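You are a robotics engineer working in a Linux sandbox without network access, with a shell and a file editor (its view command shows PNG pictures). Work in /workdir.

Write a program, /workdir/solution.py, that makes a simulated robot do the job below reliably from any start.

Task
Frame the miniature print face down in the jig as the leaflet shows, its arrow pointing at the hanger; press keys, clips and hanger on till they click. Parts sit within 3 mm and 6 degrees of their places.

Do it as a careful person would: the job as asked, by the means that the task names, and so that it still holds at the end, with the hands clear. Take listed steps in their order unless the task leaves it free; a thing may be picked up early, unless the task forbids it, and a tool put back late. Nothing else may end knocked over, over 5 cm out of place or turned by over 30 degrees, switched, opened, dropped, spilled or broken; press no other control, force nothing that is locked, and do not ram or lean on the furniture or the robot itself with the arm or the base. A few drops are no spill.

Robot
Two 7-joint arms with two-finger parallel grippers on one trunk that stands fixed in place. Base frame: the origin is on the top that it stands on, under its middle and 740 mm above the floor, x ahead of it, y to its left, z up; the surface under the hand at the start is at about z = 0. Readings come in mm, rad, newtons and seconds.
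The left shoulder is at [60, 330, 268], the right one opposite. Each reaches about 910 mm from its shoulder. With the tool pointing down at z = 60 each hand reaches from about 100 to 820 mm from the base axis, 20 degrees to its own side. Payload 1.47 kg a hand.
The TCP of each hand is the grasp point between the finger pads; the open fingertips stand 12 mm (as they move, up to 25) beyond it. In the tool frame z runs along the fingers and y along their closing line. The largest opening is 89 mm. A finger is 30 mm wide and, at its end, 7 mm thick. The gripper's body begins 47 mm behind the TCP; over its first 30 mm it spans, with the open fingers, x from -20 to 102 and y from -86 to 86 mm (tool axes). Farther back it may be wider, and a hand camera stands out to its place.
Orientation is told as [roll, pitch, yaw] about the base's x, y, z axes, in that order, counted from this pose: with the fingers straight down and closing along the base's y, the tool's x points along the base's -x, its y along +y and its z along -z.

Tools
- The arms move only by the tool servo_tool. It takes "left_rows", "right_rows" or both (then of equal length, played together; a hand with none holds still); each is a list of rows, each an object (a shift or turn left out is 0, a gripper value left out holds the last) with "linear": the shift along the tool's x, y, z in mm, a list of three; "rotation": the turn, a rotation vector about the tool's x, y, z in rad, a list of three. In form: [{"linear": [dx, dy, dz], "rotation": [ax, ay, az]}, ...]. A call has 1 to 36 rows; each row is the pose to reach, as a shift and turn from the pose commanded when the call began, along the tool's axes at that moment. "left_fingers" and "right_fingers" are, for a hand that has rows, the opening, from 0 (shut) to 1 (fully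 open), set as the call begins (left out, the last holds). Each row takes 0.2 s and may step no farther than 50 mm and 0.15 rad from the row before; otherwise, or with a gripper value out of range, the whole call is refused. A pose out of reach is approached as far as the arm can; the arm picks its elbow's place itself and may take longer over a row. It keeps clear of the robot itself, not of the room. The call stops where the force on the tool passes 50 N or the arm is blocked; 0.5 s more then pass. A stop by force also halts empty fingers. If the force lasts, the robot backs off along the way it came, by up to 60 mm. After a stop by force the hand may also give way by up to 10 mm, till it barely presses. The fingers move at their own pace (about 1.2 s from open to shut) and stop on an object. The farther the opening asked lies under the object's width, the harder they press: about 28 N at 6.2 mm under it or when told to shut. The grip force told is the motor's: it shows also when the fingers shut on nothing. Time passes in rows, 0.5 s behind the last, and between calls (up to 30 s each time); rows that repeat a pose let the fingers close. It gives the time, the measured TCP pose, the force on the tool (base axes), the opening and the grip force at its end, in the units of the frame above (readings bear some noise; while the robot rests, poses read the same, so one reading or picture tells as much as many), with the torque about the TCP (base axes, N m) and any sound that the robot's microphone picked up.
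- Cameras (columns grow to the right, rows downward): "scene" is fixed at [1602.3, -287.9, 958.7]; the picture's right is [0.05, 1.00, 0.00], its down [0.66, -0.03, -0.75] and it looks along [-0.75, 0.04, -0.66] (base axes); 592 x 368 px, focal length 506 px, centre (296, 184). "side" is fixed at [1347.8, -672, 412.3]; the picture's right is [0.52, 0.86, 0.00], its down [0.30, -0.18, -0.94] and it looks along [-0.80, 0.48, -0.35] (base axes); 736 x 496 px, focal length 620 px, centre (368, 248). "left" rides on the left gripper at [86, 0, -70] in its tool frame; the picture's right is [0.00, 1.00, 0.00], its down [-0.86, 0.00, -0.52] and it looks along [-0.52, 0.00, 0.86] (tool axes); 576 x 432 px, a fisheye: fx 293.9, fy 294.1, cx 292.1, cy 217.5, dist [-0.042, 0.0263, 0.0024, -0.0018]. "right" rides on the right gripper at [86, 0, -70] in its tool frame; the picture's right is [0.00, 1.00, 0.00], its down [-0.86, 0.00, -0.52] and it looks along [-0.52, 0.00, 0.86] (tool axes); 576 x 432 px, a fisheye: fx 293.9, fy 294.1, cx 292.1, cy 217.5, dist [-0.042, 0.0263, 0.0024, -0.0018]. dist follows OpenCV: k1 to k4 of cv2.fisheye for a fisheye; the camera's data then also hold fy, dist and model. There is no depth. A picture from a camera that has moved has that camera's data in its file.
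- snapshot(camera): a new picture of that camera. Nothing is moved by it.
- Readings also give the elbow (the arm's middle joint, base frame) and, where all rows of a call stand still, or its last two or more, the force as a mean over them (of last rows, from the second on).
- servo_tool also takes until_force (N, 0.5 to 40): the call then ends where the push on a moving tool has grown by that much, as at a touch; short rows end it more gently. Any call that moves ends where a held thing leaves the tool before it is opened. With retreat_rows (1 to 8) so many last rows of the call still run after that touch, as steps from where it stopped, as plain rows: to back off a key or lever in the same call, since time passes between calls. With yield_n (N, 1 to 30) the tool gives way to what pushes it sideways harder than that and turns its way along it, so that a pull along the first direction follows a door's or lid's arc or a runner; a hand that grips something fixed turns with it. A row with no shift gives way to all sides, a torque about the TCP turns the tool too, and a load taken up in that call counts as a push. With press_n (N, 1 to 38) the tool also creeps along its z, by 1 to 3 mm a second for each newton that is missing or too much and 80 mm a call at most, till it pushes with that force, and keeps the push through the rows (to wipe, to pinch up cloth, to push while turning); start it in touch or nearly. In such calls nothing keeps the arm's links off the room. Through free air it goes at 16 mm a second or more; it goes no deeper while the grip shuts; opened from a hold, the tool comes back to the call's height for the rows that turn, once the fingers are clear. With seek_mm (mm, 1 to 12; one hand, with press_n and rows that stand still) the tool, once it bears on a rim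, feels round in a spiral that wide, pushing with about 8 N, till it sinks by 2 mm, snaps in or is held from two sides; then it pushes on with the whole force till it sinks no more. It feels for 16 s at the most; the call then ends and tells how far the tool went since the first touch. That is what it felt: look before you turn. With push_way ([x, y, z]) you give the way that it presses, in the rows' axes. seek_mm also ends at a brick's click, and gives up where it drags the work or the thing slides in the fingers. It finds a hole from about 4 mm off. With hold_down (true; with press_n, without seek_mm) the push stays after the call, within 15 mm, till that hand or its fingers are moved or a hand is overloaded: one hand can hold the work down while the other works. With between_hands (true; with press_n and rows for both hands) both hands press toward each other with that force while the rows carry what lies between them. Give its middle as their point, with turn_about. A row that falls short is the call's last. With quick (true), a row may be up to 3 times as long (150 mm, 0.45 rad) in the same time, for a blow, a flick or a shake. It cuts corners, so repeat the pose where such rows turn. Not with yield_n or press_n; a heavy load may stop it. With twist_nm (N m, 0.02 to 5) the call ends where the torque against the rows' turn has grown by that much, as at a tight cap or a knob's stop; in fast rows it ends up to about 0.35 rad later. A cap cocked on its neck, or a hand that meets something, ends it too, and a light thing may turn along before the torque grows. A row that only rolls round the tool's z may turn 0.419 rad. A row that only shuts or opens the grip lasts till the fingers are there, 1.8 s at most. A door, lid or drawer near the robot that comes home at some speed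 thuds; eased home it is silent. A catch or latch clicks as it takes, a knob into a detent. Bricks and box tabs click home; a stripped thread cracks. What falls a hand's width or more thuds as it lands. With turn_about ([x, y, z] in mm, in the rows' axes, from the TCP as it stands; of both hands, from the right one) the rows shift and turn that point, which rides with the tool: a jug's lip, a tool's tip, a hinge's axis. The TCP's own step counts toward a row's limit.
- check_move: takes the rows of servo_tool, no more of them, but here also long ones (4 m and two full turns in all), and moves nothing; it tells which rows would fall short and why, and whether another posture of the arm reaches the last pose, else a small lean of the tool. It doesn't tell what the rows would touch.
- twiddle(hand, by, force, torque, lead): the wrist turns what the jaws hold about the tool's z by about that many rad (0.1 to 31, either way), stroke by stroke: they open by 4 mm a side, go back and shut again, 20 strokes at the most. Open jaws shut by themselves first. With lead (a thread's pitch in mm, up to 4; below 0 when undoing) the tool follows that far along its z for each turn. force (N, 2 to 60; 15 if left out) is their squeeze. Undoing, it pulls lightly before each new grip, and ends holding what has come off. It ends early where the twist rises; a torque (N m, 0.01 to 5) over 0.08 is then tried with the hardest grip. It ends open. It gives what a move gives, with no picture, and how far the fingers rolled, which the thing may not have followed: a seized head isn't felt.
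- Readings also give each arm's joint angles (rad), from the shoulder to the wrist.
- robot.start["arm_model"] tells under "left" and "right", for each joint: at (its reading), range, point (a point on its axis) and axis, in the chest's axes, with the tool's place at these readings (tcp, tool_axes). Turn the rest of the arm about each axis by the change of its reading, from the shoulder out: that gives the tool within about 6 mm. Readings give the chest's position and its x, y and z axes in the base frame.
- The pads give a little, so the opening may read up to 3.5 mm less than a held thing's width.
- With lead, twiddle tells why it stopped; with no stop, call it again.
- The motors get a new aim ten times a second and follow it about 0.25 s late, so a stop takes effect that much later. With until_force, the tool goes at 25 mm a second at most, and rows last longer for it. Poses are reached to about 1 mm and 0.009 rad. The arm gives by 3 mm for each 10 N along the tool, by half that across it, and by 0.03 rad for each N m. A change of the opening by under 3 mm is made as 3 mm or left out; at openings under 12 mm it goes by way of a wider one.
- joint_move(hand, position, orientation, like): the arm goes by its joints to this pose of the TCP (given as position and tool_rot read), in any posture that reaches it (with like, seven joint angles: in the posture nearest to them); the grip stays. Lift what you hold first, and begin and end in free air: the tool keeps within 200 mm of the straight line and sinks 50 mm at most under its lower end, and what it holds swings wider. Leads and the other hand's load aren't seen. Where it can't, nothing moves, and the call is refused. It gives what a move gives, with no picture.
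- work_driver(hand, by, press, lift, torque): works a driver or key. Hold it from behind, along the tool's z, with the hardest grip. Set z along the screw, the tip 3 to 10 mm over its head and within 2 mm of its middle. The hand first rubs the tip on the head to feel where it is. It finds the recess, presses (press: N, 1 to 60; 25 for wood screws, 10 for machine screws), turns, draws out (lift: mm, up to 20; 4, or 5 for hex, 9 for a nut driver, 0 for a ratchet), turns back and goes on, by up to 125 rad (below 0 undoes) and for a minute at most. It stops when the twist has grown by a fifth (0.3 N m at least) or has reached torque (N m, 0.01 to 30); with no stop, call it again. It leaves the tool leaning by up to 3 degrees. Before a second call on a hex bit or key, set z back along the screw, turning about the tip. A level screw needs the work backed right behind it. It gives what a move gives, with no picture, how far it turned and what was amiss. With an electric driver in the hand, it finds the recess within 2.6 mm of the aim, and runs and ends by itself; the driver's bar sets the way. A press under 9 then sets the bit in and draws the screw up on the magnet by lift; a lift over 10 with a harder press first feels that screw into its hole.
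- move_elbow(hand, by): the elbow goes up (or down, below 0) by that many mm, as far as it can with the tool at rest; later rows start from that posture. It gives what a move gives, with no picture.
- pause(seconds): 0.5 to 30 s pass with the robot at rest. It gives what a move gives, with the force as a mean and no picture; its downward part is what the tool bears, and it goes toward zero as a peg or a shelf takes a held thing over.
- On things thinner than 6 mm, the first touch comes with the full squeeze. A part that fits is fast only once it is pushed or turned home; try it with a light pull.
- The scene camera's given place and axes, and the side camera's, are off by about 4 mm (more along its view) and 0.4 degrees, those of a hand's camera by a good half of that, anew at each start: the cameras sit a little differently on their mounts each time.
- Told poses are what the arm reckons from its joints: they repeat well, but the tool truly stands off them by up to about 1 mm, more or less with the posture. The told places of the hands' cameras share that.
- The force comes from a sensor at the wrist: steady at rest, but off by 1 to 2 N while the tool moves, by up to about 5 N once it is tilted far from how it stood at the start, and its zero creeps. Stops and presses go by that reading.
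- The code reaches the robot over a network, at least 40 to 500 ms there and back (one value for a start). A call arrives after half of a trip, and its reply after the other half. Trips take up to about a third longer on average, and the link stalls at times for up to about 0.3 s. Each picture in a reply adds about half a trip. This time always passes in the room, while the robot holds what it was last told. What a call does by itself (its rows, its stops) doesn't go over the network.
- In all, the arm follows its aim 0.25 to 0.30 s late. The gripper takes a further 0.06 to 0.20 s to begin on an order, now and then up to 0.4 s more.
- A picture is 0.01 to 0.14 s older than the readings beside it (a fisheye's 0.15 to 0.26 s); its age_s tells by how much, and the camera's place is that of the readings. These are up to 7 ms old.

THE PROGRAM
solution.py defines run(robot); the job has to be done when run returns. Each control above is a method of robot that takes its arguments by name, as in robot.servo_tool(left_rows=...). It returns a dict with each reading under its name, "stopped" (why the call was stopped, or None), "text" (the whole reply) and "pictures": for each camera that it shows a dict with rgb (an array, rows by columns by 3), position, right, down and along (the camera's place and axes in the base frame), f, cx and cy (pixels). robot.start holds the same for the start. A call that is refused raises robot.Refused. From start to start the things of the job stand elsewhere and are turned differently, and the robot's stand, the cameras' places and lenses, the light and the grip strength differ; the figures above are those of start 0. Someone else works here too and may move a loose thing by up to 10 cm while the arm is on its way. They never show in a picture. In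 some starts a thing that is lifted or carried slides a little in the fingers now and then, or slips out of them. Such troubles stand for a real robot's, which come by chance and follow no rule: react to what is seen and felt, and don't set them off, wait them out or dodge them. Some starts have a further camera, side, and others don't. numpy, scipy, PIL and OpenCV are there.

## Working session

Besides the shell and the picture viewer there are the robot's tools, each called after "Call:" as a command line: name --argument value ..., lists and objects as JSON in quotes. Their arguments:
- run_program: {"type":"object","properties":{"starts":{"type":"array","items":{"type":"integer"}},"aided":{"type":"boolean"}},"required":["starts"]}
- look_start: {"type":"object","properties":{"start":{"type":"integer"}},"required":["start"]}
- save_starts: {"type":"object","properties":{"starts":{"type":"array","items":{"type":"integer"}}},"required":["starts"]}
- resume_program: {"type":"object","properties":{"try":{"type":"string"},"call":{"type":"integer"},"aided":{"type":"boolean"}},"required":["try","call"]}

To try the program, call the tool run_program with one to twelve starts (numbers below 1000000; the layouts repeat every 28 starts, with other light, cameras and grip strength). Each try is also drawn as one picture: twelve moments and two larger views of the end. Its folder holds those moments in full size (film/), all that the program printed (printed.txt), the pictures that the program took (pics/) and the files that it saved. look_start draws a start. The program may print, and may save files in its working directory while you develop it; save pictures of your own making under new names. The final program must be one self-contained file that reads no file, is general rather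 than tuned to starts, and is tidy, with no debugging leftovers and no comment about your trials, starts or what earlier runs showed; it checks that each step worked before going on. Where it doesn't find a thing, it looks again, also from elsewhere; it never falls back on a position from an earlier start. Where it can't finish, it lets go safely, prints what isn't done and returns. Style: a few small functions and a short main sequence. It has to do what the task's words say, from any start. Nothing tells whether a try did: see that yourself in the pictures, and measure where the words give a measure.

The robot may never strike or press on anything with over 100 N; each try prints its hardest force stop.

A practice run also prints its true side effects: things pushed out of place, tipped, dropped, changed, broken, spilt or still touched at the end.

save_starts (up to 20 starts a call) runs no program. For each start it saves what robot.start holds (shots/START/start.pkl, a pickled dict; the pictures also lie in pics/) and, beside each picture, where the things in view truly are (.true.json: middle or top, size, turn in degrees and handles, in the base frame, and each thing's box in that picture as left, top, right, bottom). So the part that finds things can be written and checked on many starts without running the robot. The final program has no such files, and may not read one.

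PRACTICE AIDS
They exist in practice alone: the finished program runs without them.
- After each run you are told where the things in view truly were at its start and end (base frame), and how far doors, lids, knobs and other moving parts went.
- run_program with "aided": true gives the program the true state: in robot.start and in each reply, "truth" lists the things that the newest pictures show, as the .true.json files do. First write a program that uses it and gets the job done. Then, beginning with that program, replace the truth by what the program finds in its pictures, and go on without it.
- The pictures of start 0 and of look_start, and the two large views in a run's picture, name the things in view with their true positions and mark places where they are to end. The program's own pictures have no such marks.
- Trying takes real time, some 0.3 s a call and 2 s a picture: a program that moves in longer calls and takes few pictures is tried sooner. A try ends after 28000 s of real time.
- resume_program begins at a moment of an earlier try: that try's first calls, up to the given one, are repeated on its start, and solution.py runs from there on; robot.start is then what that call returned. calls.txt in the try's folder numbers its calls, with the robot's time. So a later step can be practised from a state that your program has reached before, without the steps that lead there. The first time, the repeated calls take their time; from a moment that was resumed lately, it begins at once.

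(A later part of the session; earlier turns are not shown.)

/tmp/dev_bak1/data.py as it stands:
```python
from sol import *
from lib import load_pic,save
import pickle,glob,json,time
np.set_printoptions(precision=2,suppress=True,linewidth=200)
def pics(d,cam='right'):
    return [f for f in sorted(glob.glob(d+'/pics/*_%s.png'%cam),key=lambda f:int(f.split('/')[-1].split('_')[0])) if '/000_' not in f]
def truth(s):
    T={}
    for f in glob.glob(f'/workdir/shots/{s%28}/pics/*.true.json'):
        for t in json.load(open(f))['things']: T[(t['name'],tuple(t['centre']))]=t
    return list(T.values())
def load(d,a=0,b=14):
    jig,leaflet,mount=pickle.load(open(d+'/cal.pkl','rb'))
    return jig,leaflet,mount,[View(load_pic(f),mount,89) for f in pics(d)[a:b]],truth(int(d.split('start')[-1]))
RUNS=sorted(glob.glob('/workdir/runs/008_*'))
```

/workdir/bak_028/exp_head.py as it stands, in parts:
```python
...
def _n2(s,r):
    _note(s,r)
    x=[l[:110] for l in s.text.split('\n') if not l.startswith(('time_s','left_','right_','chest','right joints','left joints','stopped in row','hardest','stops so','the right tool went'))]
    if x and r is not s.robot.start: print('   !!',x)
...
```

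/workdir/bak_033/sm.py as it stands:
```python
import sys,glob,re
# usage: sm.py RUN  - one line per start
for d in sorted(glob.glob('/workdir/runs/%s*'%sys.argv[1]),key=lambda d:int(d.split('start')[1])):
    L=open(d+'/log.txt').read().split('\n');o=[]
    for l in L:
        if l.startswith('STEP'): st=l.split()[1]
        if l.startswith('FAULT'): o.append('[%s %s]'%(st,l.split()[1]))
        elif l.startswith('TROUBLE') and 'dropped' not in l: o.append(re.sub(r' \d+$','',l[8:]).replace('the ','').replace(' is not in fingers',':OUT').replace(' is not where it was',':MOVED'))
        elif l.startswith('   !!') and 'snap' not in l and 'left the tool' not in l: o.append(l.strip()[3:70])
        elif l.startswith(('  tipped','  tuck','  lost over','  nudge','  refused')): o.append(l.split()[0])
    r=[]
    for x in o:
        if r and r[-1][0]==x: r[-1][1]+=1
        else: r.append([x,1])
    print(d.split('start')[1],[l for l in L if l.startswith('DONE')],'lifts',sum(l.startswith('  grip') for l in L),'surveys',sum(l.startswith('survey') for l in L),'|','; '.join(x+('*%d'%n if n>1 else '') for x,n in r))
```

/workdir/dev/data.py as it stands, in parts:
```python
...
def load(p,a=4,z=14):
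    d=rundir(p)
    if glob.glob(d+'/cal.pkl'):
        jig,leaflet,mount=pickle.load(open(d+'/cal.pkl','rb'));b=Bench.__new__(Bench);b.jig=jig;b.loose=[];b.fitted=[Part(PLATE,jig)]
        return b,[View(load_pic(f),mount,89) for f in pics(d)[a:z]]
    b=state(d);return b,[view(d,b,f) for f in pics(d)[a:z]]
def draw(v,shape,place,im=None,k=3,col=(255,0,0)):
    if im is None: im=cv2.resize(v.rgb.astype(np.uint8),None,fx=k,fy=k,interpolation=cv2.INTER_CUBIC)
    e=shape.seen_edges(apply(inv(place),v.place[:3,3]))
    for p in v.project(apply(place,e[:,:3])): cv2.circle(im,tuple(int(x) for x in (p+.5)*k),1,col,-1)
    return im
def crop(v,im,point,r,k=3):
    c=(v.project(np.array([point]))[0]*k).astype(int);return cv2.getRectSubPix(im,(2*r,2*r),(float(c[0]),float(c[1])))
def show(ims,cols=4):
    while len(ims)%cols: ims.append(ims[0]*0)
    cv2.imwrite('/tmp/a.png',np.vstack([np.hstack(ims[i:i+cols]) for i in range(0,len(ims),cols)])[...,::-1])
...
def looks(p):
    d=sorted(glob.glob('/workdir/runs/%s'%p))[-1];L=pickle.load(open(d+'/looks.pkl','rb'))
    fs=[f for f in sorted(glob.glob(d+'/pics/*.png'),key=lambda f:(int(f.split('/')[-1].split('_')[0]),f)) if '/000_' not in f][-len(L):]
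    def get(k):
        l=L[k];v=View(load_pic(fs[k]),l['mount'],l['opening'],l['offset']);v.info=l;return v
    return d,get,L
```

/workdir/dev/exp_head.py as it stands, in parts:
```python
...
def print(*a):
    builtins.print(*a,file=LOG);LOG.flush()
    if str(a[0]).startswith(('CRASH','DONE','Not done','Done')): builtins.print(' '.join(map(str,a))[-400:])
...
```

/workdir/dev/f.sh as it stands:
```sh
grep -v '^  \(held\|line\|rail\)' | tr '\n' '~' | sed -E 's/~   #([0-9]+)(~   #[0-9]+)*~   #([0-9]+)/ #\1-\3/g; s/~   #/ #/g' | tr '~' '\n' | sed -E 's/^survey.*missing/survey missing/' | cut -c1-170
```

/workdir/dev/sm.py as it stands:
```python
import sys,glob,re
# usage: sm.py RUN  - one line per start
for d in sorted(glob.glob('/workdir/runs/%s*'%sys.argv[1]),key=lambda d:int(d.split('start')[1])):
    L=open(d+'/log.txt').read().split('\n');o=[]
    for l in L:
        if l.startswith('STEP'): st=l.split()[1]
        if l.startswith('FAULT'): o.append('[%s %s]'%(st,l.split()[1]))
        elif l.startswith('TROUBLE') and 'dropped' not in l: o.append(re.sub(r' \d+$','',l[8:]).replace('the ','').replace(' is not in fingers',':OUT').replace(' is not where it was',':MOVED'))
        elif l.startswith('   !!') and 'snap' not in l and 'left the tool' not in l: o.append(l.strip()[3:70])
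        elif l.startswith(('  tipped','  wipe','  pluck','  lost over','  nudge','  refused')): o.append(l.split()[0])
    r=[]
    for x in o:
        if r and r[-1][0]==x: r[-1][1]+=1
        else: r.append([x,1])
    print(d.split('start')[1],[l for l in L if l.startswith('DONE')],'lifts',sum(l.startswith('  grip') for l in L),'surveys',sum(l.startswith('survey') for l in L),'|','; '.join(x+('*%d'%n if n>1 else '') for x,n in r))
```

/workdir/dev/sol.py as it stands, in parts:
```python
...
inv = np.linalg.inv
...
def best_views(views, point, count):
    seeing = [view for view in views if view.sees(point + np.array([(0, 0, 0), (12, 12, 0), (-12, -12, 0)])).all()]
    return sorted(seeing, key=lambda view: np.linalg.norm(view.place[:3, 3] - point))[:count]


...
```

```bash
cd /workdir/dev; python3 sm.py 036 | cut -c1-520
```

```text
29 ['DONE 17 []'] lifts 26 surveys 9 | [9 transit]; backing:OUT*2; [11 edge]; [13 edge]; [16 edge]
40 ['DONE 17 []'] lifts 27 surveys 21 | [2 transit]; right arm was stopped on its way; pluck; [7 transit]; [8 edge]; nudge; wipe; nudge; wipe; backing:OUT; nudge; wipe; pluck; pane:OUT; [9 edge]; nudge; wipe; nudge; wipe; nudge; wipe; nudge; wipe; nudge; wipe; fingers met something beside backing
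41 ['DONE 17 []'] lifts 30 surveys 14 | [0 edge]; refused; [10 transit]; pluck; [11 edge]; fingers met something beside backing*3; [16 transit]; refused; tipped*2
42 ['DONE 17 []'] lifts 27 surveys 12 | long rail:MOVED; [3 edge]; [8 transit]; nudge; wipe; pluck; [11 transit]; [14 edge]; tipped
43 ['DONE 17 []'] lifts 31 surveys 19 | [3 edge]; short rail:OUT; key:MOVED; right arm was stopped on its way; tipped; [10 edge]; [11 transit]; [13 transit]; no clip is in sight and free*4; tipped
44 ['DONE 17 ["a key didn\'t click"]'] lifts 31 surveys 20 | [5 edge]; [10 edge]; nudge; wipe; nudge; wipe; nudge; wipe; nudge; wipe; no print can be got at; nudge; wipe; pluck; no print can be got at; [11 transit]; [16 edge]; right arm was stopped on its way; tipped
45 ['DONE 17 ["a key didn\'t click"]'] lifts 25 surveys 15 | [6 transit]; [8 edge]; nudge; wipe; pane:OUT; nudge; wipe; nudge; wipe; nudge; wipe; nudge; wipe; nudge; wipe; [10 transit]; pluck; print:OUT; pluck; no clip is in sight and free; [16 transit]
46 ['DONE 15 ["a key didn\'t click"]'] lifts 45 surveys 40 | [6 transit]; tipped; [9 edge]; nudge; wipe; pluck; [11 edge]; fingers met something beside backing; right arm was stopped on its way; pluck*2; fallen clip:OUT; pluck*2; fallen clip:OUT; pluck; fallen clip:OUT; pluck; fallen clip:OUT; pluck*2; fallen clip:OUT; pluck; fallen clip:OUT; refused; tipped*2; clip is not in its place*2; frame is not as it was left; clip is not in its place*7
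48 ['DONE 1 []'] lifts 5 surveys 9 | [1 edge]; refused*2; right arm was stopped on its way; no long rail is in sight and free; long rail:OUT; no long rail is in sight and free*4
49 ['DONE 17 []'] lifts 29 surveys 18 | right arm was stopped on its way*3; [9 edge]; nudge; wipe; nudge; wipe; nudge; wipe; nudge; wipe; nudge; wipe; nudge; wipe; pluck; no mat can be got at; backing:OUT; [11 transit]; [13 transit]
50 ['DONE 10 ["a key didn\'t click"]'] lifts 18 surveys 20 | rail doesn't go into jig; [5 edge]; no key is in sight and free; tipped; no key is in sight and free; [8 transit]; [10 edge]; nudge; wipe; nudge; wipe; nudge; wipe; print can't be got at*7
51 ['DONE 17 ["a key didn\'t click"]'] lifts 24 surveys 22 | [2 edge]; [5 edge]; [8 edge]; nudge; wipe; nudge; wipe; pluck; [9 edge]; nudge; wipe; nudge; wipe; nudge; wipe; nudge; wipe; nudge; wipe; nudge; wipe; nudge; wipe; nudge; wipe; nudge; wipe; no mat can be got at; pluck; no hanger is in sight and free
```

```bash
cd /workdir/dev; cat > t.py <<'EOF'
import re,glob,numpy as np,pickle
np.set_printoptions(precision=0,suppress=True)
for s in (40,42,44,45,46,49,50,51):
    d='/workdir/runs/036_start%d'%s;J=pickle.load(open(d+'/s0.pkl','rb'))['jig'];Ji=np.linalg.inv(J);k=0;print('==',s)
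    for l in open(d+'/log.txt'):
        if l.startswith('   #'): k=int(l[4:])
        v=[np.array(x.split(),float) for x in re.findall(r'\[([-\d. e]+)\]',l)]
        if l.startswith('  nudge'): w=l.split();o='%s #%d m%.0f at %s way %s'%(w[1][:5],k,float(w[2] if w[2][0] in '-0123456789' else w[3]),Ji[:3,:3]@v[0]+Ji[:3,3],(Ji[:3,:3]@v[1])[:2])
        if l.startswith('  wipe') and o: print(' ',o,'went %.0f dz %.1f'%(np.hypot(*v[0][:2]),v[0][2]),'STOP'*('True' in l));o=''
        if l.startswith('  pluck'): print('  ',re.sub(r'(\.\d)\d+',r'\1',l.strip()))
EOF
python3 t.py
```

```text
== 40
   pluck key 22 21.9 27.7 [-0.4 -0.0 -1.7]
  pane #141 m21 at [-53. -99.  11.] way [ 82. -24.] went 51 dz -0.2 STOP
  pane #151 m24 at [  -4. -106.    0.] way [86.  0.] went 36 dz 0.0 STOP
  pane #173 m25 at [  34. -106.    2.] way [ 58. -16.] went 60 dz 0.1 
   pluck pane 54.9 54.8 17.0 [ 0.7 -0.1 -0.5]
  mat #237 m25 at [ -20. -112.    4.] way [-39. -11.] went 39 dz 0.1 
  mat #247 m23 at [ -57. -107.    5.] way [ 57. -19.] went 60 dz -0.2 
  mat #257 m23 at [  -1. -107.    0.] way [ 57. -19.] went 20 dz 0.1 STOP
  mat #267 m25 at [  22. -107.    0.] way [ 38. -12.] went 40 dz 0.1 
  mat #277 m26 at [  59. -110.    0.] way [ 57. -18.] went 60 dz -0.1 
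== 42
  pane #108 m23 at [-37. -78.  23.] way [-40. -45.] went 60 dz -0.2 
   pluck pane 53.2 52.9 16.9 [ 0.4  0.0 -0.7]
== 44
  print #114 m8 at [16. 85. 15.] way [-83.  20.] went 84 dz 1.8 
  print #124 m23 at [-57. 103.   0.] way [38. 12.] went 13 dz 0.2 STOP
  print #134 m21 at [-42. 103.   0.] way [58. 15.] went 59 dz 0.3 
  print #159 m23 at [ 12. 103.   0.] way [58. 15.] went 38 dz 0.1 STOP
  print #192 m25 at [ 50. 104.  -0.] way [39.  9.] went 40 dz 0.1 
   pluck print 55.0 54.7 16.9 [ 0.4 -0.3 -0.4]
== 45
  pane #98 m20 at [ -51. -104.    6.] way [ 39. -11.] went 41 dz -0.1 
  pane #120 m21 at [ -14. -105.    9.] way [-39. -11.] went 40 dz 0.1 
  pane #130 m8 at [ -53. -104.    7.] way [-25.  -5.] went 25 dz 0.2 
  pane #140 m19 at [ -77. -103.    0.] way [ 81. -27.] went 85 dz 0.1 
  pane #168 m21 at [   3. -105.   -0.] way [ 58. -15.] went 61 dz 0.1 
  pane #193 m27 at [  59. -105.   -0.] way [39. -9.] went 41 dz 0.0 
   pluck print 54.5 46.4 0.6 [-0.4 -0.2  3.8]
   pluck print 53.9 53.6 14.6 [ 0.2 -0.3 -0.3]
== 46
  mat #148 m6 at [-28. -87.  18.] way [-59. -13.] went 60 dz -0.6 
   pluck mat 55.0 54.8 17.8 [ 0.4  0.4 -1.2]
   pluck fallen clip 22 12.4 20.6 [ 0.1  0.3 -2.2 ]
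   pluck fallen clip 22 19.2 26.9 [1.5 2.6 6.1]
   pluck fallen clip 22 12.4 21.4 [ 0.3  0.4  -2.3]
   pluck fallen clip 22 3.2 16.1 [1.3 3.8 9.7]
   pluck fallen clip 22 0.0 16.4 [ 1.5  3.3  10.8]
   pluck fallen clip 22 0.0 22.0 [ 1.5  4.5 10.1]
   pluck fallen clip 22 12.4 20.1 [ 0.8  0.5 -2.3]
   pluck fallen clip 22 0.0 19.5 [ 2.8  5.2 10.2]
   pluck fallen clip 22 0.0 22.1 [2.2 0.6 7.9]
== 49
  mat #118 m24 at [-25. -79.  17.] way [ 11. -39.] went 41 dz -0.6 
  mat #128 m23 at [-25. -82.  16.] way [ 12. -39.] went 40 dz -1.0 
  mat #138 m7 at [-25. -85.  14.] way [ 83. -18.] went 85 dz 0.0 
  mat #148 m26 at [  57. -102.    0.] way [ 59. -14.] went 60 dz 2.8 
  mat #158 m23 at [  57. -102.    0.] way [-57. -18.] went 22 dz 0.2 STOP
  mat #168 m25 at [  37. -104.    0.] way [ 59. -14.] went 61 dz 0.1 
   pluck mat 55.0 54.8 17.4 [ 0.1  0.3 -0.9]
== 50
  print #255 m8 at [13. 85. 15.] way [-83.  20.] went 3 dz 1.5 STOP
  print #265 m8 at [ 4. 90. 12.] way [-84.  15.] went 0 dz 3.0 STOP
  print #275 m7 at [-5. 89. 12.] way [-85.  10.] went 10 dz 4.3 STOP
== 51
  pane #119 m26 at [-41. -78.  17.] way [ -8. -39.] went 41 dz 0.0 
  pane #129 m9 at [-41. -83.  15.] way [-57. -18.] went 32 dz 4.4 STOP
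   pluck pane 54.5 54.5 17.1 [ 0.5 -0.4 -0.3 ]
  mat #172 m24 at [-24. -76.  20.] way [  1. -40.] went 40 dz -0.1 
  mat #185 m23 at [-24. -83.  16.] way [ 11. -39.] went 40 dz -0.4 
  mat #198 m8 at [-24. -85.  15.] way [ 83. -20.] went 13 dz 0.5 STOP
  mat #211 m15 at [-10. -89.  13.] way [ 83. -19.] went 2 dz 0.5 STOP
  mat #224 m8 at [-22. -93.  13.] way [-38. -12.] went 41 dz 13.4 
  mat #234 m23 at [ -9. -93.  12.] way [ 83. -18.] went 84 dz 0.7 
  mat #247 m26 at [  70. -105.   -0.] way [-24.  -8.] went 25 dz 0.6 
  mat #260 m25 at [  48. -108.   -0.] way [25. -4.] went 19 dz 0.8 STOP
  mat #273 m26 at [  66. -107.   -0.] way [25. -4.] went 25 dz 1.6 
   pluck mat 55.0 54.8 17.6 [ 0.6   0.0 -0.1]
```

```bash
cd /workdir/dev; c(){ sh f.sh | sed 's/stopped in row//; s/; the commanded.*//; s/  */ /g' | sed -E 's/([0-9]\.[0-9][0-9])[0-9]+/\1/g' | cut -c1-140; }; echo == 48; awk '/FAULT edge/,0' ../runs/036_start48/log.txt | c | head -22; echo == 46; awk '/STEP 12/,0' ../runs/036_start46/log.txt | c | grep -v 'gone \[\]$\|examine.* 0\.[0-4][0-9]/' | head -42
```

```text
== 48
FAULT edge long rail [ 31. -92. 59.]
TROUBLE dropped 96 #25
 lost at [ 616.37 -305.99 67.67] #26-35
gone ['pane', 'clip', 'key'] #36-38
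 examine 3 [ 683.07 -395.59 9. ] [9.] clip 0.86/0.86 [ 691.75 -399.24 9.04] tilt 0.00 #39-41
 examine 3 [ 693.82 -278.01 9. ] [9.] key 0.91/0.91 [ 693.93 -277.02 9.1 ] tilt 0.00
survey missing ['long rail', 'print'] #42
 pick backing support 0.88 [-0.05 0.29 -0.52 0. ] cost 0.0 tilt 0.0 width 55 twist 0.07
 grip 54.8 27.1 [ 0.35 0.41 -0.05] twist 0.08 #43
 spot 0.77
 put down [ 31. 153.] 9.48 #44-53
gone ['pane', 'backing']
survey missing ['long rail'] #54
 pick backing support 0.86 [ 0.26 -0.13 -0.23 -0. ] cost 0.0 tilt 0.0 width 55 twist -0.99
 grip 54.8 26.9 [0.07 0.04 0.17] twist -0.86 #55
 spot 1.14
 refused 2 [ 2.09 0.45 -1.84 1.89 0.38 1.47 2.82] [ 0.54 -0.07 0. 1.94 0. 1.28 -2.29]
 refused 1 [ 2.09 0.45 -1.84 1.89 0.38 1.47 2.82] [ 1.32 0.19 -0.92 1.92 0.19 1.37 0.26]
 !! ['heard: thud', 'stopped (right hand): the held thing left the tool
TROUBLE the right arm was stopped on its way 214 #56
 lost at [451.73 -96.33 260.73] #57-66
gone ['key', 'clip', 'pane'] #67-69
== 46
STEP 12 clip call 1312 #304
 pick clip support 0.88 [ 0.82 -0.21 0.07 -0.01] cost 0.0 tilt 0.0 width 12 twist 0.17
 grip 12.4 22.5 [-0.27 -0.01 -0.37] twist 0.16 #305
 !! ['stopped (right hand): the held thing left the tool
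TROUBLE the right arm was stopped on its way 1323 #306
 lost at [ 522.43 -198.33 67.62] #307-316
gone [] #317-319
 examine 3 [ 497.03 -147.7 9. ] [9.] fallen clip 0.71/0.77 [ 496.21 -145.51 7.24] tilt 0.49
survey missing []
 pluck fallen clip 22 12.4 20.6 [ 0.18 0.39 -2.2 ]
 spot 1.14
 put down [ 70. 123.] -1.95 #320-329
gone ['fallen clip'] #330-332
 examine 3 [370. 56.19 17. ] [ 9. 18.] fallen clip 0.50/0.56 [368.85 56.31 6.9 ] tilt 0.10 #333-335
 examine 3 [ 491.32 -124.04 9. ] [9.] fallen clip 0.72/0.78 [ 490.42 -122.23 7.47] tilt 0.48
survey missing []
 pluck fallen clip 22 19.2 26.9 [1.57 2.69 6.13]
 !! [' 3 (right hand): the held thing left the tool
TROUBLE the fallen clip is not in the fingers 1457 #339
 lost at [ 490.24 -127.43 35.02] #340-349
gone [] #350-352
 examine 3 [ 494.64 -127.98 9. ] [9.] fallen clip 0.67/0.73 [ 493.61 -126.08 7.39] tilt 0.49
survey missing []
 pluck fallen clip 22 12.4 21.4 [ 0.34 0.4 -2.35]
 spot 1.18
 put down [ 97. 126.] -2.21 #353-362
gone ['block', 'block', 'fallen clip'] #363-365
 examine 3 [ 512.21 -103.28 9. ] [9.] fallen clip 0.71/0.77 [ 509.22 -103.46 7.28] tilt 0.49
survey missing []
 pluck fallen clip 22 3.2 16.1 [1.35 3.86 9.75]
 !! [' 3 (right hand): the held thing left the tool
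TROUBLE the fallen clip is not in the fingers 1567 #366
 lost at [ 510.62 -107.59 33.71] #367-376
gone ['block', 'block'] #377-379
 examine 3 [ 520.19 -105.1 9. ] [9.] fallen clip 0.68/0.74 [ 518.31 -104.27 7.49] tilt 0.46
survey missing []
 pluck fallen clip 22 0.0 16.4 [ 1.53 3.3 10.87]
 !! [' 4 (right hand): the held thing left the tool
TROUBLE the fallen clip is not in the fingers 1621 #380
 lost at [ 518.64 -109.67 36.88] #381-390
gone [] #391-393
 examine 3 [ 527.63 -111.7 9. ] [9.] fallen clip 0.75/0.81 [ 526.8 -109.04 7.46] tilt 0.48
```

```bash
cd /workdir/dev; cat > t.py <<'EOF'
from data import *
ims=[]
def big(v,pt,r,k,tag,shape=None,place=None):
    im=cv2.resize(v.rgb.astype(np.uint8),None,fx=k,fy=k,interpolation=cv2.INTER_CUBIC)
    if shape is not None: im=draw(v,shape,place,im,k)
    im=crop(v,im,pt,r,k);cv2.putText(im,tag,(3,14),0,.5,(255,0,0),2);ims.append(im)
d,get,L=looks('036_start46')
for k in (317,318,333,335): big(get(k),(497,-147,13) if k<320 else (491,-123,13),170,5,'46 #%d'%k)
d,get,L=looks('036_start48')
for v in best_views([get(k) for k in range(26,36)],np.array([620,-306,30.]),2): big(v,(620,-306,30),170,1.2,'48')
for v in best_views([get(k) for k in range(44,54)],np.array([620,-306,30.]),2): big(v,(620,-306,30),170,1.2,'48 later')
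show(ims,4)
EOF
python3 t.py;  c(){ sh f.sh | sed 's/stopped in row//; s/; the commanded.*//; s/  */ /g' | sed -E 's/([0-9]\.[0-9][0-9])[0-9]+/\1/g' | cut -c1-140; }; echo == 43; awk '/STEP 13/,0' ../runs/036_start43/log.txt | c | grep -v 'gone \[\]$\|examine.* 0\.[0-3][0-9]/' | grep 'FAULT\|examine\|survey\|tipped' | head -24; echo == 41; awk '/FAULT edge backing/,0' ../runs/036_start41/log.txt | c | head -20
```

```text
== 43
FAULT transit clip [ 9. 22. 65.]
 examine 3 [ 527.31 -259.16 40.37] [40.] fallen clip 0.87/0.87 [ 527.98 -260.77 40.81] tilt 0.00
survey missing [] #301
 examine 3 [304.79 9.55 17. ] [ 9. 18.] fallen clip 0.58/0.58 [302.91 8.89 7.83] tilt 0.00 #316-318
 examine 3 [303.36 8.34 17. ] [ 9. 18.] fallen clip 0.54/0.60 [303.17 8.88 7. ] tilt 0.06 #319-321
 examine 3 [ 711.92 -212.03 20.71] [ 9. 21.] clip 0.82/0.82 [ 710.82 -201.26 9.16] tilt 0.00 #322-324
 examine 3 [ 552.79 -286.06 53.14] [40. 53.] clip 0.80/0.80 [ 559.83 -291.64 41.04] tilt 0.00 #325-327
 examine 3 [ 498.84 -135.7 20.99] [ 9. 21.] clip 0.89/0.89 [ 490.21 -135.08 9.07] tilt 0.00 #328-330
survey missing ['clip'] #334
 examine 3 [301.75 6.87 17. ] [ 9. 18.] fallen clip 0.60/0.60 [302.91 8.9 8.22] tilt 0.00 #362-364
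 examine 3 [300.68 6.3 17. ] [ 9. 18.] fallen clip 0.56/0.56 [303.07 9.01 7.98] tilt 0.00 #365-367
 examine 3 [ 551.87 -287.5 53.13] [40. 53.] clip 0.83/0.83 [ 560.25 -292.08 40.86] tilt 0.00 #368-370
 examine 3 [ 575.05 -214.09 53.54] [41. 53.] clip 0.80/0.80 [ 582.85 -208.49 40.86] tilt 0.00 #371-373
 examine 3 [ 506.48 -235.01 52.76] [41. 53.] clip 0.73/0.73 [ 499.46 -231.26 40.98] tilt 0.00 #374-376
survey missing ['clip']
 examine 3 [303.28 8.18 17. ] [ 9. 18.] fallen clip 0.54/0.60 [303.42 8.51 6.92] tilt 0.07 #394-396
 examine 3 [304.01 8.63 17. ] [ 9. 18.] fallen clip 0.54/0.54 [302.71 8.86 7.74] tilt 0.00 #397-399
 examine 3 [ 576.18 -215.18 53.37] [40. 53.] clip 0.79/0.79 [ 582.91 -208.54 40.75] tilt 0.00 #400-402
 examine 3 [ 554.1 -288.79 53.06] [41. 53.] clip 0.77/0.77 [ 560.08 -291.88 41.18] tilt 0.00 #403-405
 examine 3 [ 505.06 -239.16 52.86] [41. 53.] clip 0.80/0.80 [ 499.5 -231.26 40.81] tilt 0.00 #406-408
survey missing ['clip']
 examine 3 [303.21 8.46 17. ] [ 9. 18.] fallen clip 0.60/0.60 [302.64 8.62 7.79] tilt 0.00 #423-425
 examine 3 [303.21 8.33 17. ] [ 9. 18.] fallen clip 0.57/0.57 [302.68 8.77 7.91] tilt 0.00 #426-428
 examine 3 [ 506.14 -237.97 53.29] [40. 53.] clip 0.81/0.81 [ 499.45 -231.3 40.85] tilt 0.00 #429-431
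== 41
FAULT edge backing [26. 78. 59.]
TROUBLE dropped 701 #148
 lost at [ 494.58 -187.71 67.97] #149-158
gone []
survey missing [] #159
 pick backing support 0.93 [-0.26 0.39 -0.41 -0. ] cost 2.2 tilt 0.0 width 55 twist 0.02
TROUBLE the fingers met something beside the backing 743 #160-170
gone []
survey missing [] #171
 pick backing support 0.90 [ 0.12 0.04 -0.26 -0. ] cost 2.1 tilt 0.0 width 55 twist 0.11
TROUBLE the fingers met something beside the backing 785 #172-182
gone []
survey missing [] #183
 pick backing support 0.86 [ 0.53 -0.23 -0.27 -0.01] cost 1.8 tilt 0.0 width 55 twist 0.04
TROUBLE the fingers met something beside the backing 827 #184-194
gone []
survey missing [] #195
 pick backing support 0.91 [-0.52 -0.03 -0.12 -0. ] cost 3.4 tilt 0.0 width 28 twist 0.17
 grip 28.1 24.4 [-0.23 0.12 0.11] twist 0.15 #196
 spot 1.24
```

View /tmp/a.png

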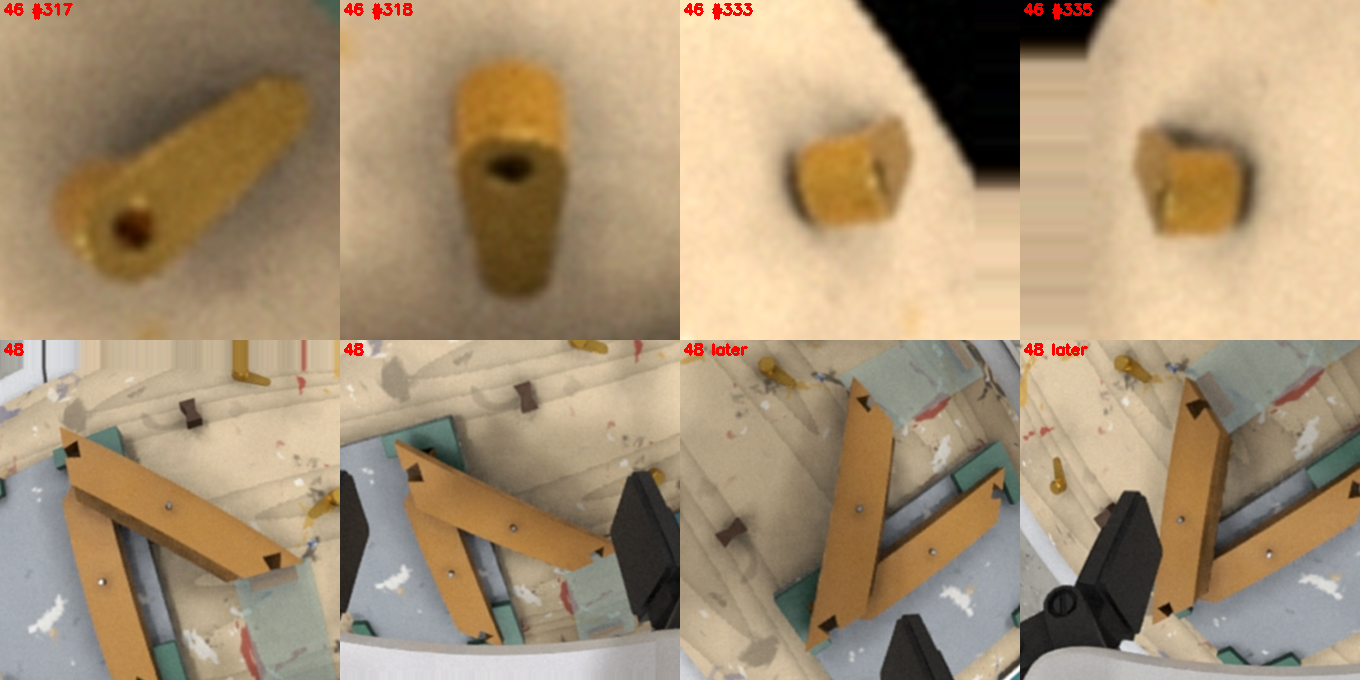

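```bash
cd /workdir/dev; wc -l p[0-9]_*.py; cat p1_geom.py p2_view.py
```

```text
  204 p1_geom.py
  152 p2_view.py
   93 p3_find.py
  201 p4_arm.py
   65 p5_survey.py
  319 p6_parts.py
  503 p7_bench.py
  247 p8_steps.py
   98 p9_main.py
 1882 total
"""Frames a miniature print face down in the jig, step by step as the leaflet shows.

Lengths are mm. A pose is a 4 x 4 matrix in the base frame. A part's frame lies in the middle of
its underside with x along it. A hand's frame lies at the TCP, x toward its camera, z toward the wrist.
"""
from contextlib import suppress
from dataclasses import dataclass
from itertools import product

import cv2
import numpy as np
from scipy.ndimage import gaussian_filter1d
from scipy.optimize import linprog
from scipy.spatial import cKDTree
from scipy.spatial.transform import Rotation
from scipy.stats import qmc

BOARD_Z = 9.0
BOARD_HALF, BOARD_SHIFT = (172.0, 378.0), 16.0
PLATE_H, RAIL_H, LIP_H = 14.0, 18.0, 4.0
LEAFLET_SIZE, LEAFLET_LEAN = (420.0, 310.0), np.radians(30)
FULL_OPEN = 89.0


class Trouble(Exception):
    """A step didn't work out."""


# ---------------------------------------------------------------- poses

def pose(x=0.0, y=0.0, z=0.0, yaw=0.0, pitch=0.0, roll=0.0):
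    return frame((x, y, z), Rotation.from_euler("xyz", [roll, pitch, yaw]).as_matrix())


def frame(position, axes):
    result = np.eye(4)
    result[:3, :3], result[:3, 3] = axes, position
    return result


def step(six):
    """Pose from a shift and a rotation vector."""
    return frame(six[:3], cv2.Rodrigues(np.array(six[3:], float))[0])


def six_of(place):
    return np.r_[place[:3, 3], Rotation.from_matrix(place[:3, :3]).as_rotvec()]


def apply(place, points):
    return np.asarray(points, float) @ place[:3, :3].T + place[:3, 3]


def between(first, second, share):
    return first @ step(share * six_of(inv(first) @ second))


def raised(place, by):
    return pose(z=by) @ place


def either_way(place):
    return [place, place @ pose(yaw=np.pi)]


def yaw_of(place):
    return np.arctan2(place[1, 0], place[0, 0])


def tilt_of(place):
    return np.arccos(np.clip(place[2, 2], -1, 1))


def apart(first, second):
    return np.hypot(*(first[:2, 3] - second[:2, 3]))


def wrap(angle, period=2 * np.pi):
    return (angle + period / 2) % period - period / 2


inv = np.linalg.inv


# ---------------------------------------------------------------- shapes

def box(half_x, half_y, x=0.0, y=0.0):
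    return np.array([(1, 1), (-1, 1), (-1, -1), (1, -1)]) * (half_x, half_y) + (x, y)


def disc(radius, x=0.0, y=0.0):
    angles = np.arange(20) * np.pi / 10
    return radius * np.c_[np.cos(angles), np.sin(angles)] + (x, y)


class Shape:
    """A solid made of upright prisms (outline, bottom, top), less any holes right through it."""
    CELL = 0.2

    def __init__(self, prisms, holes=(), period=2 * np.pi, spacing=2.0, skip=lambda points: np.zeros(len(points), bool)):
        self.period = period
        self.prisms = [(self._anticlockwise(outline), low, high) for outline, low, high in prisms]
        self.holes = [(self._anticlockwise(outline)[::-1], low, high) for outline, low, high in holes]
        corners = np.vstack([outline for outline, _, _ in self.prisms])
        self.low, self.high = corners.min(0) - 1, corners.max(0) + 1
        self.height = max(high for _, _, high in self.prisms)
        self.radius = np.hypot(*corners.T).max()
        self._rasterise()
        edges = np.vstack([self._edges(*prism, spacing) for prism in self.prisms + self.holes])
        buried = self.contains(edges[:, :3] + 0.6 * (edges[:, 6:9] + edges[:, 9:]))
        self.edges = edges[~buried & ~skip(edges[:, :3])]

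    @staticmethod
    def _anticlockwise(outline):
        outline = np.array(outline, float)
        return outline if cv2.contourArea(outline.astype(np.float32), True) > 0 else outline[::-1]

    def _rasterise(self):
        size = tuple(((self.high - self.low) / self.CELL).astype(int)[::-1])
        self.under, self.top = np.full(size, np.inf, np.float32), np.full(size, -np.inf, np.float32)
        for outline, low, high in self.prisms:
            mask = np.zeros(size, np.uint8)
            for polygon, value in [(outline, 1)] + [(hole[0], 0) for hole in self.holes]:
                cv2.fillPoly(mask, [np.round((polygon - self.low) / self.CELL).astype(np.int32)], value)
            inside = cv2.erode(mask, np.ones((3, 3), np.uint8)) > 0
            self.under[inside] = np.minimum(self.under[inside], low)
            self.top[inside] = np.maximum(self.top[inside], high)

    @staticmethod
    def _edges(outline, low, high, spacing):
        """Rows of point, direction and the normals of the two faces that meet there."""
        sides = np.roll(outline, -1, 0) - outline
        lengths = np.hypot(*sides.T)
        along = np.c_[sides / lengths[:, None], np.zeros(len(sides))]
        out = np.cross(along, (0, 0, 1))
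        shares = lambda length: (np.arange(max(1, int(length / spacing))) + 1) / (max(1, int(length / spacing)) + 1)
        rows = []
        for k, corner in enumerate(outline):
            for share, (z, up) in product(shares(lengths[k]), ((low, -1), (high, 1))):
                rows.append(np.r_[corner + share * sides[k], z, along[k], out[k], 0, 0, up])
            for share in shares(high - low) if high - low > 3 else ():
                rows.append(np.r_[corner, low + share * (high - low), 0, 0, 1, out[k - 1], out[k]])
        return np.array(rows)

    def span(self, points):
        """Underside and top of the solid over each point."""
        cells = np.round((points[..., :2] - self.low) / self.CELL).astype(int)
        col, row = (np.clip(cells[..., k], 0, self.top.shape[1 - k] - 1) for k in (0, 1))
        return self.under[row, col], self.top[row, col]

    def contains(self, points):
        under, top = self.span(points)
        return (points[..., 2] > under - 0.01) & (points[..., 2] < top - 0.1)

    def hides(self, points, eye):
        """Which points (own frame) the solid hides from an eye above it."""
        rays = (eye - points) / np.maximum(eye[2] - points[:, 2:], 1)
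        start = np.maximum(points[:, 2:] + 0.4, min(low for _, low, _ in self.prisms))
        heights = start + np.linspace(0, 1, 40) ** 1.5 * np.maximum(self.height - start, 0)
        return self.contains(points[:, None] + (heights - points[:, 2:])[..., None] * rays[:, None]).any(1)

    def seen_edges(self, eye):
        points, _, first, second = np.split(self.edges, 4, axis=1)
        facing = [((eye - points) * normal).sum(1) > 0 for normal in (first, second)]
        faint = (self.edges[:, 5] == 1) | ((first * second).sum(1) > 0.9)
        edges = self.edges[np.where(faint, facing[0] ^ facing[1], facing[0] | facing[1])]
        return edges[~self.hides(edges[:, :3], eye)]

    def moved_edges(self, link):
        return np.c_[apply(link, self.edges[:, :3]), (self.edges[:, 3:].reshape(-1, 3) @ link[:3, :3].T).reshape(-1, 9)]

    def toppled(self, turn):
        """The same solid as it lies after such a turn."""
        points = apply(turn, self.edges[:, :3])
        size = np.ptp(points, axis=0)
        link = pose(*(-points.min(0) - size * (0.5, 0.5, 0))) @ turn
        shape = Shape([(box(*size[:2] / 2), 0, size[2])], spacing=100)
        rows, cols, levels = np.meshgrid(*map(np.arange, shape.top.shape), np.arange(0, size[2], 0.3), indexing="ij")
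        grid = np.stack([cols * self.CELL + shape.low[0], rows * self.CELL + shape.low[1], levels], -1)
        inside = self.contains(apply(inv(link), grid))
        shape.under, shape.top = np.where(inside, levels, np.inf).min(2), np.where(inside, levels, -np.inf).max(2)
        shape.edges = self.moved_edges(link)
        return shape


def rail_shape(half):
    """A mitred rail: pin in the middle, half a key pocket in each end, the lip on the +y side."""
    pocket = apply(pose(half - 14.9, -0.1, yaw=-3 * np.pi / 4),
                   [(0, 3.5, 0), (9.6, 6.25, 0), (9.6, -6.25, 0), (0, -3.5, 0)])[:, :2]
    end = np.vstack([(half, -15), pocket, (half - 30, 15)])
    lip = [(half - 30, 15), (half - 35, 20), (35 - half, 20), (30 - half, 15)]
    return Shape([(np.vstack([end, end[::-1] * (-1, 1)]), 0, RAIL_H), (lip, 0, LIP_H), (disc(2.2), RAIL_H, RAIL_H + 6)],
                 skip=lambda points: np.hypot(*points[:, :2].T) < 3)


def tip_depth(opening):
    """How far the fingertips stand beyond the TCP."""
    return np.interp(opening, [0, 12, 20, 30, 45, 55, 70, 89], [25.0, 25.3, 25.4, 25.2, 23.9, 22.2, 18.9, 12.4])


CORNERS = [(np.array([(91.4, 24.4), (91.4, 58.8), (50.5, 58.8), (50.5, 74.1), (106.7, 74.1), (106.7, 24.4)]) * signs,
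            PLATE_H, PLATE_H + 8) for signs in product((1, -1), repeat=2)]
JIG_CORNERS = Shape(CORNERS, period=np.pi)
JIG = Shape([(box(106.7, 74.1), 0, PLATE_H)] + CORNERS, spacing=3, skip=lambda points: points[:, 2] < PLATE_H)


# ---------------------------------------------------------------- pictures

CAMERA_IN_HAND = frame((85.7, 0, 70.4), np.c_[(0, -1, 0), (-0.8559, 0, 0.5171), (-0.5171, 0, -0.8559)])


def camera_place(picture):
    axes = np.c_[picture["right"], picture["down"], picture["along"]]
    return frame(picture["position"], Rotation.from_matrix(axes).as_matrix())


class View:
    """A picture and where it was taken from. A hand's picture also tells where the hand stood."""

    def __init__(self, picture, mount=CAMERA_IN_HAND, opening=None, offset=(0, 0, 0)):
        self.rgb = np.asarray(picture["rgb"], np.float32)
        self.lens = picture
        self.place = camera_place(picture)
        self.hand = inv(pose(*offset)) @ self.place @ inv(CAMERA_IN_HAND)
        self.free = np.zeros(self.rgb.shape[:2], np.uint8)
        self.free[4:-4, 4:-4] = 1
        if opening is not None:
            self.place = self.hand @ mount
            self._mask_hand(opening)

    def _mask_hand(self, opening):
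        rows, cols = np.indices(self.free.shape)
        self.free[(np.hypot(cols - self.lens["cx"], rows - self.lens["cy"]) > 1.06 * self.lens["f"])] = 0
        tip, gap = -tip_depth(opening), opening / 2
        blocks = [((-15, 15), (gap - 0.7, gap + 7.7), (tip - 0.7, tip + 38)),
                  ((-9, 9), (gap, gap + 14), (tip + 12, tip + 45)),
                  ((-18, 18), (gap, gap + 21), (tip + 32, 60)),
                  ((-15, 18), (gap + 15, 90), (tip + 40, 70)),
                  ((-20, 21), (-1, 50), (46, 70))]
        for (xs, ys, zs), side in product(blocks, (1, -1)):
            corners = np.array(list(product(xs, np.linspace(*ys, 4) * side, zs)))
            outline = cv2.convexHull(np.round(self.project(apply(self.hand, corners))).astype(np.int32))
            cv2.fillConvexPoly(self.free, outline, 0)

    def project(self, points):
        x, y, z = np.moveaxis(apply(inv(self.place), points), -1, 0)
        lens = self.lens
        if lens.get("model") == "fisheye":
            radius = np.hypot(x, y) + 1e-9
            angle = np.minimum(np.arctan2(radius, z), 1.5)
            scale = angle * np.polyval(np.r_[np.asarray(lens["dist"])[::-1], 1], angle ** 2) / radius
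        else:
            scale = 1 / np.maximum(z, 1e-3)
        return np.stack([lens["cx"] + lens["f"] * x * scale, lens["cy"] + lens.get("fy", lens["f"]) * y * scale], -1)

    def sees(self, points):
        return read(self.free, self.project(points), cv2.INTER_NEAREST) > 0


def read(image, pixels, method=cv2.INTER_LINEAR):
    flat = np.clip(pixels, -99, 9999).astype(np.float32)
    flat = flat if flat.ndim == 3 else flat.reshape(-1, 1, 2)
    if not flat.size:
        return np.zeros(pixels.shape[:-1] + image.shape[2:])
    return cv2.remap(image, flat, None, method).reshape(pixels.shape[:-1] + image.shape[2:])


# ---------------------------------------------------------------- fitting shapes to edges

SUBSTEP = 0.5
CLEAR_EDGE = 6.0
TRIALS = 2 * qmc.Halton(6, scramble=False).random(3000) - 1


def edge_profiles(view, shape, place, others, reach):
    """Edge strength across each visible model edge, and how a small move of the shape shifts that edge."""
    edges = shape.seen_edges(apply(inv(place), view.place[:3, 3]))
    points = apply(place, edges[:, :3])
    shown = view.sees(points)
    for other, where in others:
        shown &= ~other.hides(apply(inv(where), points), apply(inv(where), view.place[:3, 3]))
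    edges, pixels = edges[shown], view.project(points[shown])
    along = view.project(apply(place, edges[:, :3] + 0.1 * edges[:, 3:6])) - pixels
    along /= np.linalg.norm(along, axis=1, keepdims=True) + 1e-9
    across = along[:, ::-1] * (1, -1)
    moves = np.diag([0.1] * 3 + [0.001] * 3)
    slopes = np.stack([((view.project(apply(place @ step(move), edges[:, :3])) - pixels) * across).sum(1) / move.sum()
                       for move in moves], 1)
    count = int(reach / SUBSTEP) + 4
    lines = pixels[:, None] + (np.arange(-count, count + 1) * SUBSTEP)[:, None] * across[:, None]
    colours = sum(read(view.rgb, lines + k * along[:, None], cv2.INTER_CUBIC) for k in (-1, 0, 1)) / 3
    strength = np.linalg.norm(gaussian_filter1d(colours, 0.6 / SUBSTEP, axis=1, order=1), axis=2) / SUBSTEP
    return strength * read(view.free, lines, cv2.INTER_NEAREST), slopes


def nearest_edges(strength, reach):
    """Offset in pixels of the likeliest edge in each profile, and its weight."""
    offsets = (np.arange(strength.shape[1]) - strength.shape[1] // 2) * SUBSTEP
    left, middle, right = strength[:, :-2], strength[:, 1:-1], strength[:, 2:]
    peaks = (middle > left) & (middle >= right) & (np.minimum(left, right) > 0) & (abs(offsets[1:-1]) <= reach)
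    merit = peaks * np.minimum(middle, 4 * CLEAR_EDGE) * np.exp(-(offsets[1:-1] / reach) ** 2)
    best = (np.arange(len(strength)), merit.argmax(1))
    bend = np.minimum(left[best] - 2 * middle[best] + right[best], -1e-6)
    found = offsets[best[1] + 1] + SUBSTEP * (left[best] - right[best]) / (2 * bend)
    return found * peaks[best], peaks[best] * np.clip(middle[best] / CLEAR_EDGE - 0.7, 0, 1)


def robust_solve(slopes, offsets, weights, reach, sigma, so_far=0.0):
    """The change that best explains the edge offsets, stray edges counting little, within a prior of sigma."""
    change = np.zeros(slopes.shape[1])
    for _ in range(4):
        trust = weights / (1 + ((offsets - slopes @ change) / (reach / 3)) ** 2)
        weighted = slopes.T * trust * min(1.0, 60 / max(weights.sum(), 1)) / 0.5 ** 2
        change = np.linalg.solve(weighted @ slopes + np.diag(sigma ** -2.0), weighted @ offsets - so_far / sigma ** 2)
    return change


@dataclass
class Fit:
    place: np.ndarray
    support: float = 0.0
    count: int = 0


def fit(views, shape, guess, spread, others=()):
    """Moves the shape onto the edges in the views. spread: how far off the guess may be, per axis and turn."""
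    spread = np.maximum(spread, 1e-5)

    def profiles(place, reach):
        found = [edge_profiles(view, shape, place, others, reach) for view in views]
        return np.vstack([strength for strength, _ in found]), np.vstack([slopes for _, slopes in found])

    strength, slopes = profiles(guess, 16) if views else ((), ())
    if len(strength) < 8:
        return Fit(guess)
    trials = np.vstack([np.zeros(6), TRIALS]) * spread
    columns = np.clip(np.round(trials @ slopes.T / SUBSTEP) + strength.shape[1] // 2, 0, strength.shape[1] - 1)
    softened = gaussian_filter1d(np.sqrt(np.minimum(strength, 5 * CLEAR_EDGE)), 1.0, axis=1)
    scores = softened[np.arange(len(strength)), columns.astype(int)].mean(1) - 0.02 * ((trials / spread) ** 2).sum(1)
    move = trials[scores.argmax()]
    for reach in (3.0, 2.0, 1.5, 1.5):
        strength, slopes = profiles(guess @ step(move), reach)
        offsets, weights = nearest_edges(strength, reach)
        change = robust_solve(slopes, offsets, weights, reach, spread / 2, move)
        move = move + change
    agree = weights * (abs(offsets - slopes @ change) < 0.9)
    return Fit(guess @ step(move), agree.sum() / max(len(agree), 1), len(agree))


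def narrowed(views, shape, seeds, spread, allowed=lambda place: True):
    """The best fits from many rough guesses, each tried again from where it ended."""
    fits = [fit(views, shape, seed, spread) for seed in seeds]
    for share in (0.8, 0.4):
        fits = sorted((found for found in fits if allowed(found.place)), key=lambda found: -found.support)[:10]
        fits = [max(found, fit(views, shape, found.place, np.multiply(share, spread)), key=lambda found: found.support) for found in fits]
    return fits
```

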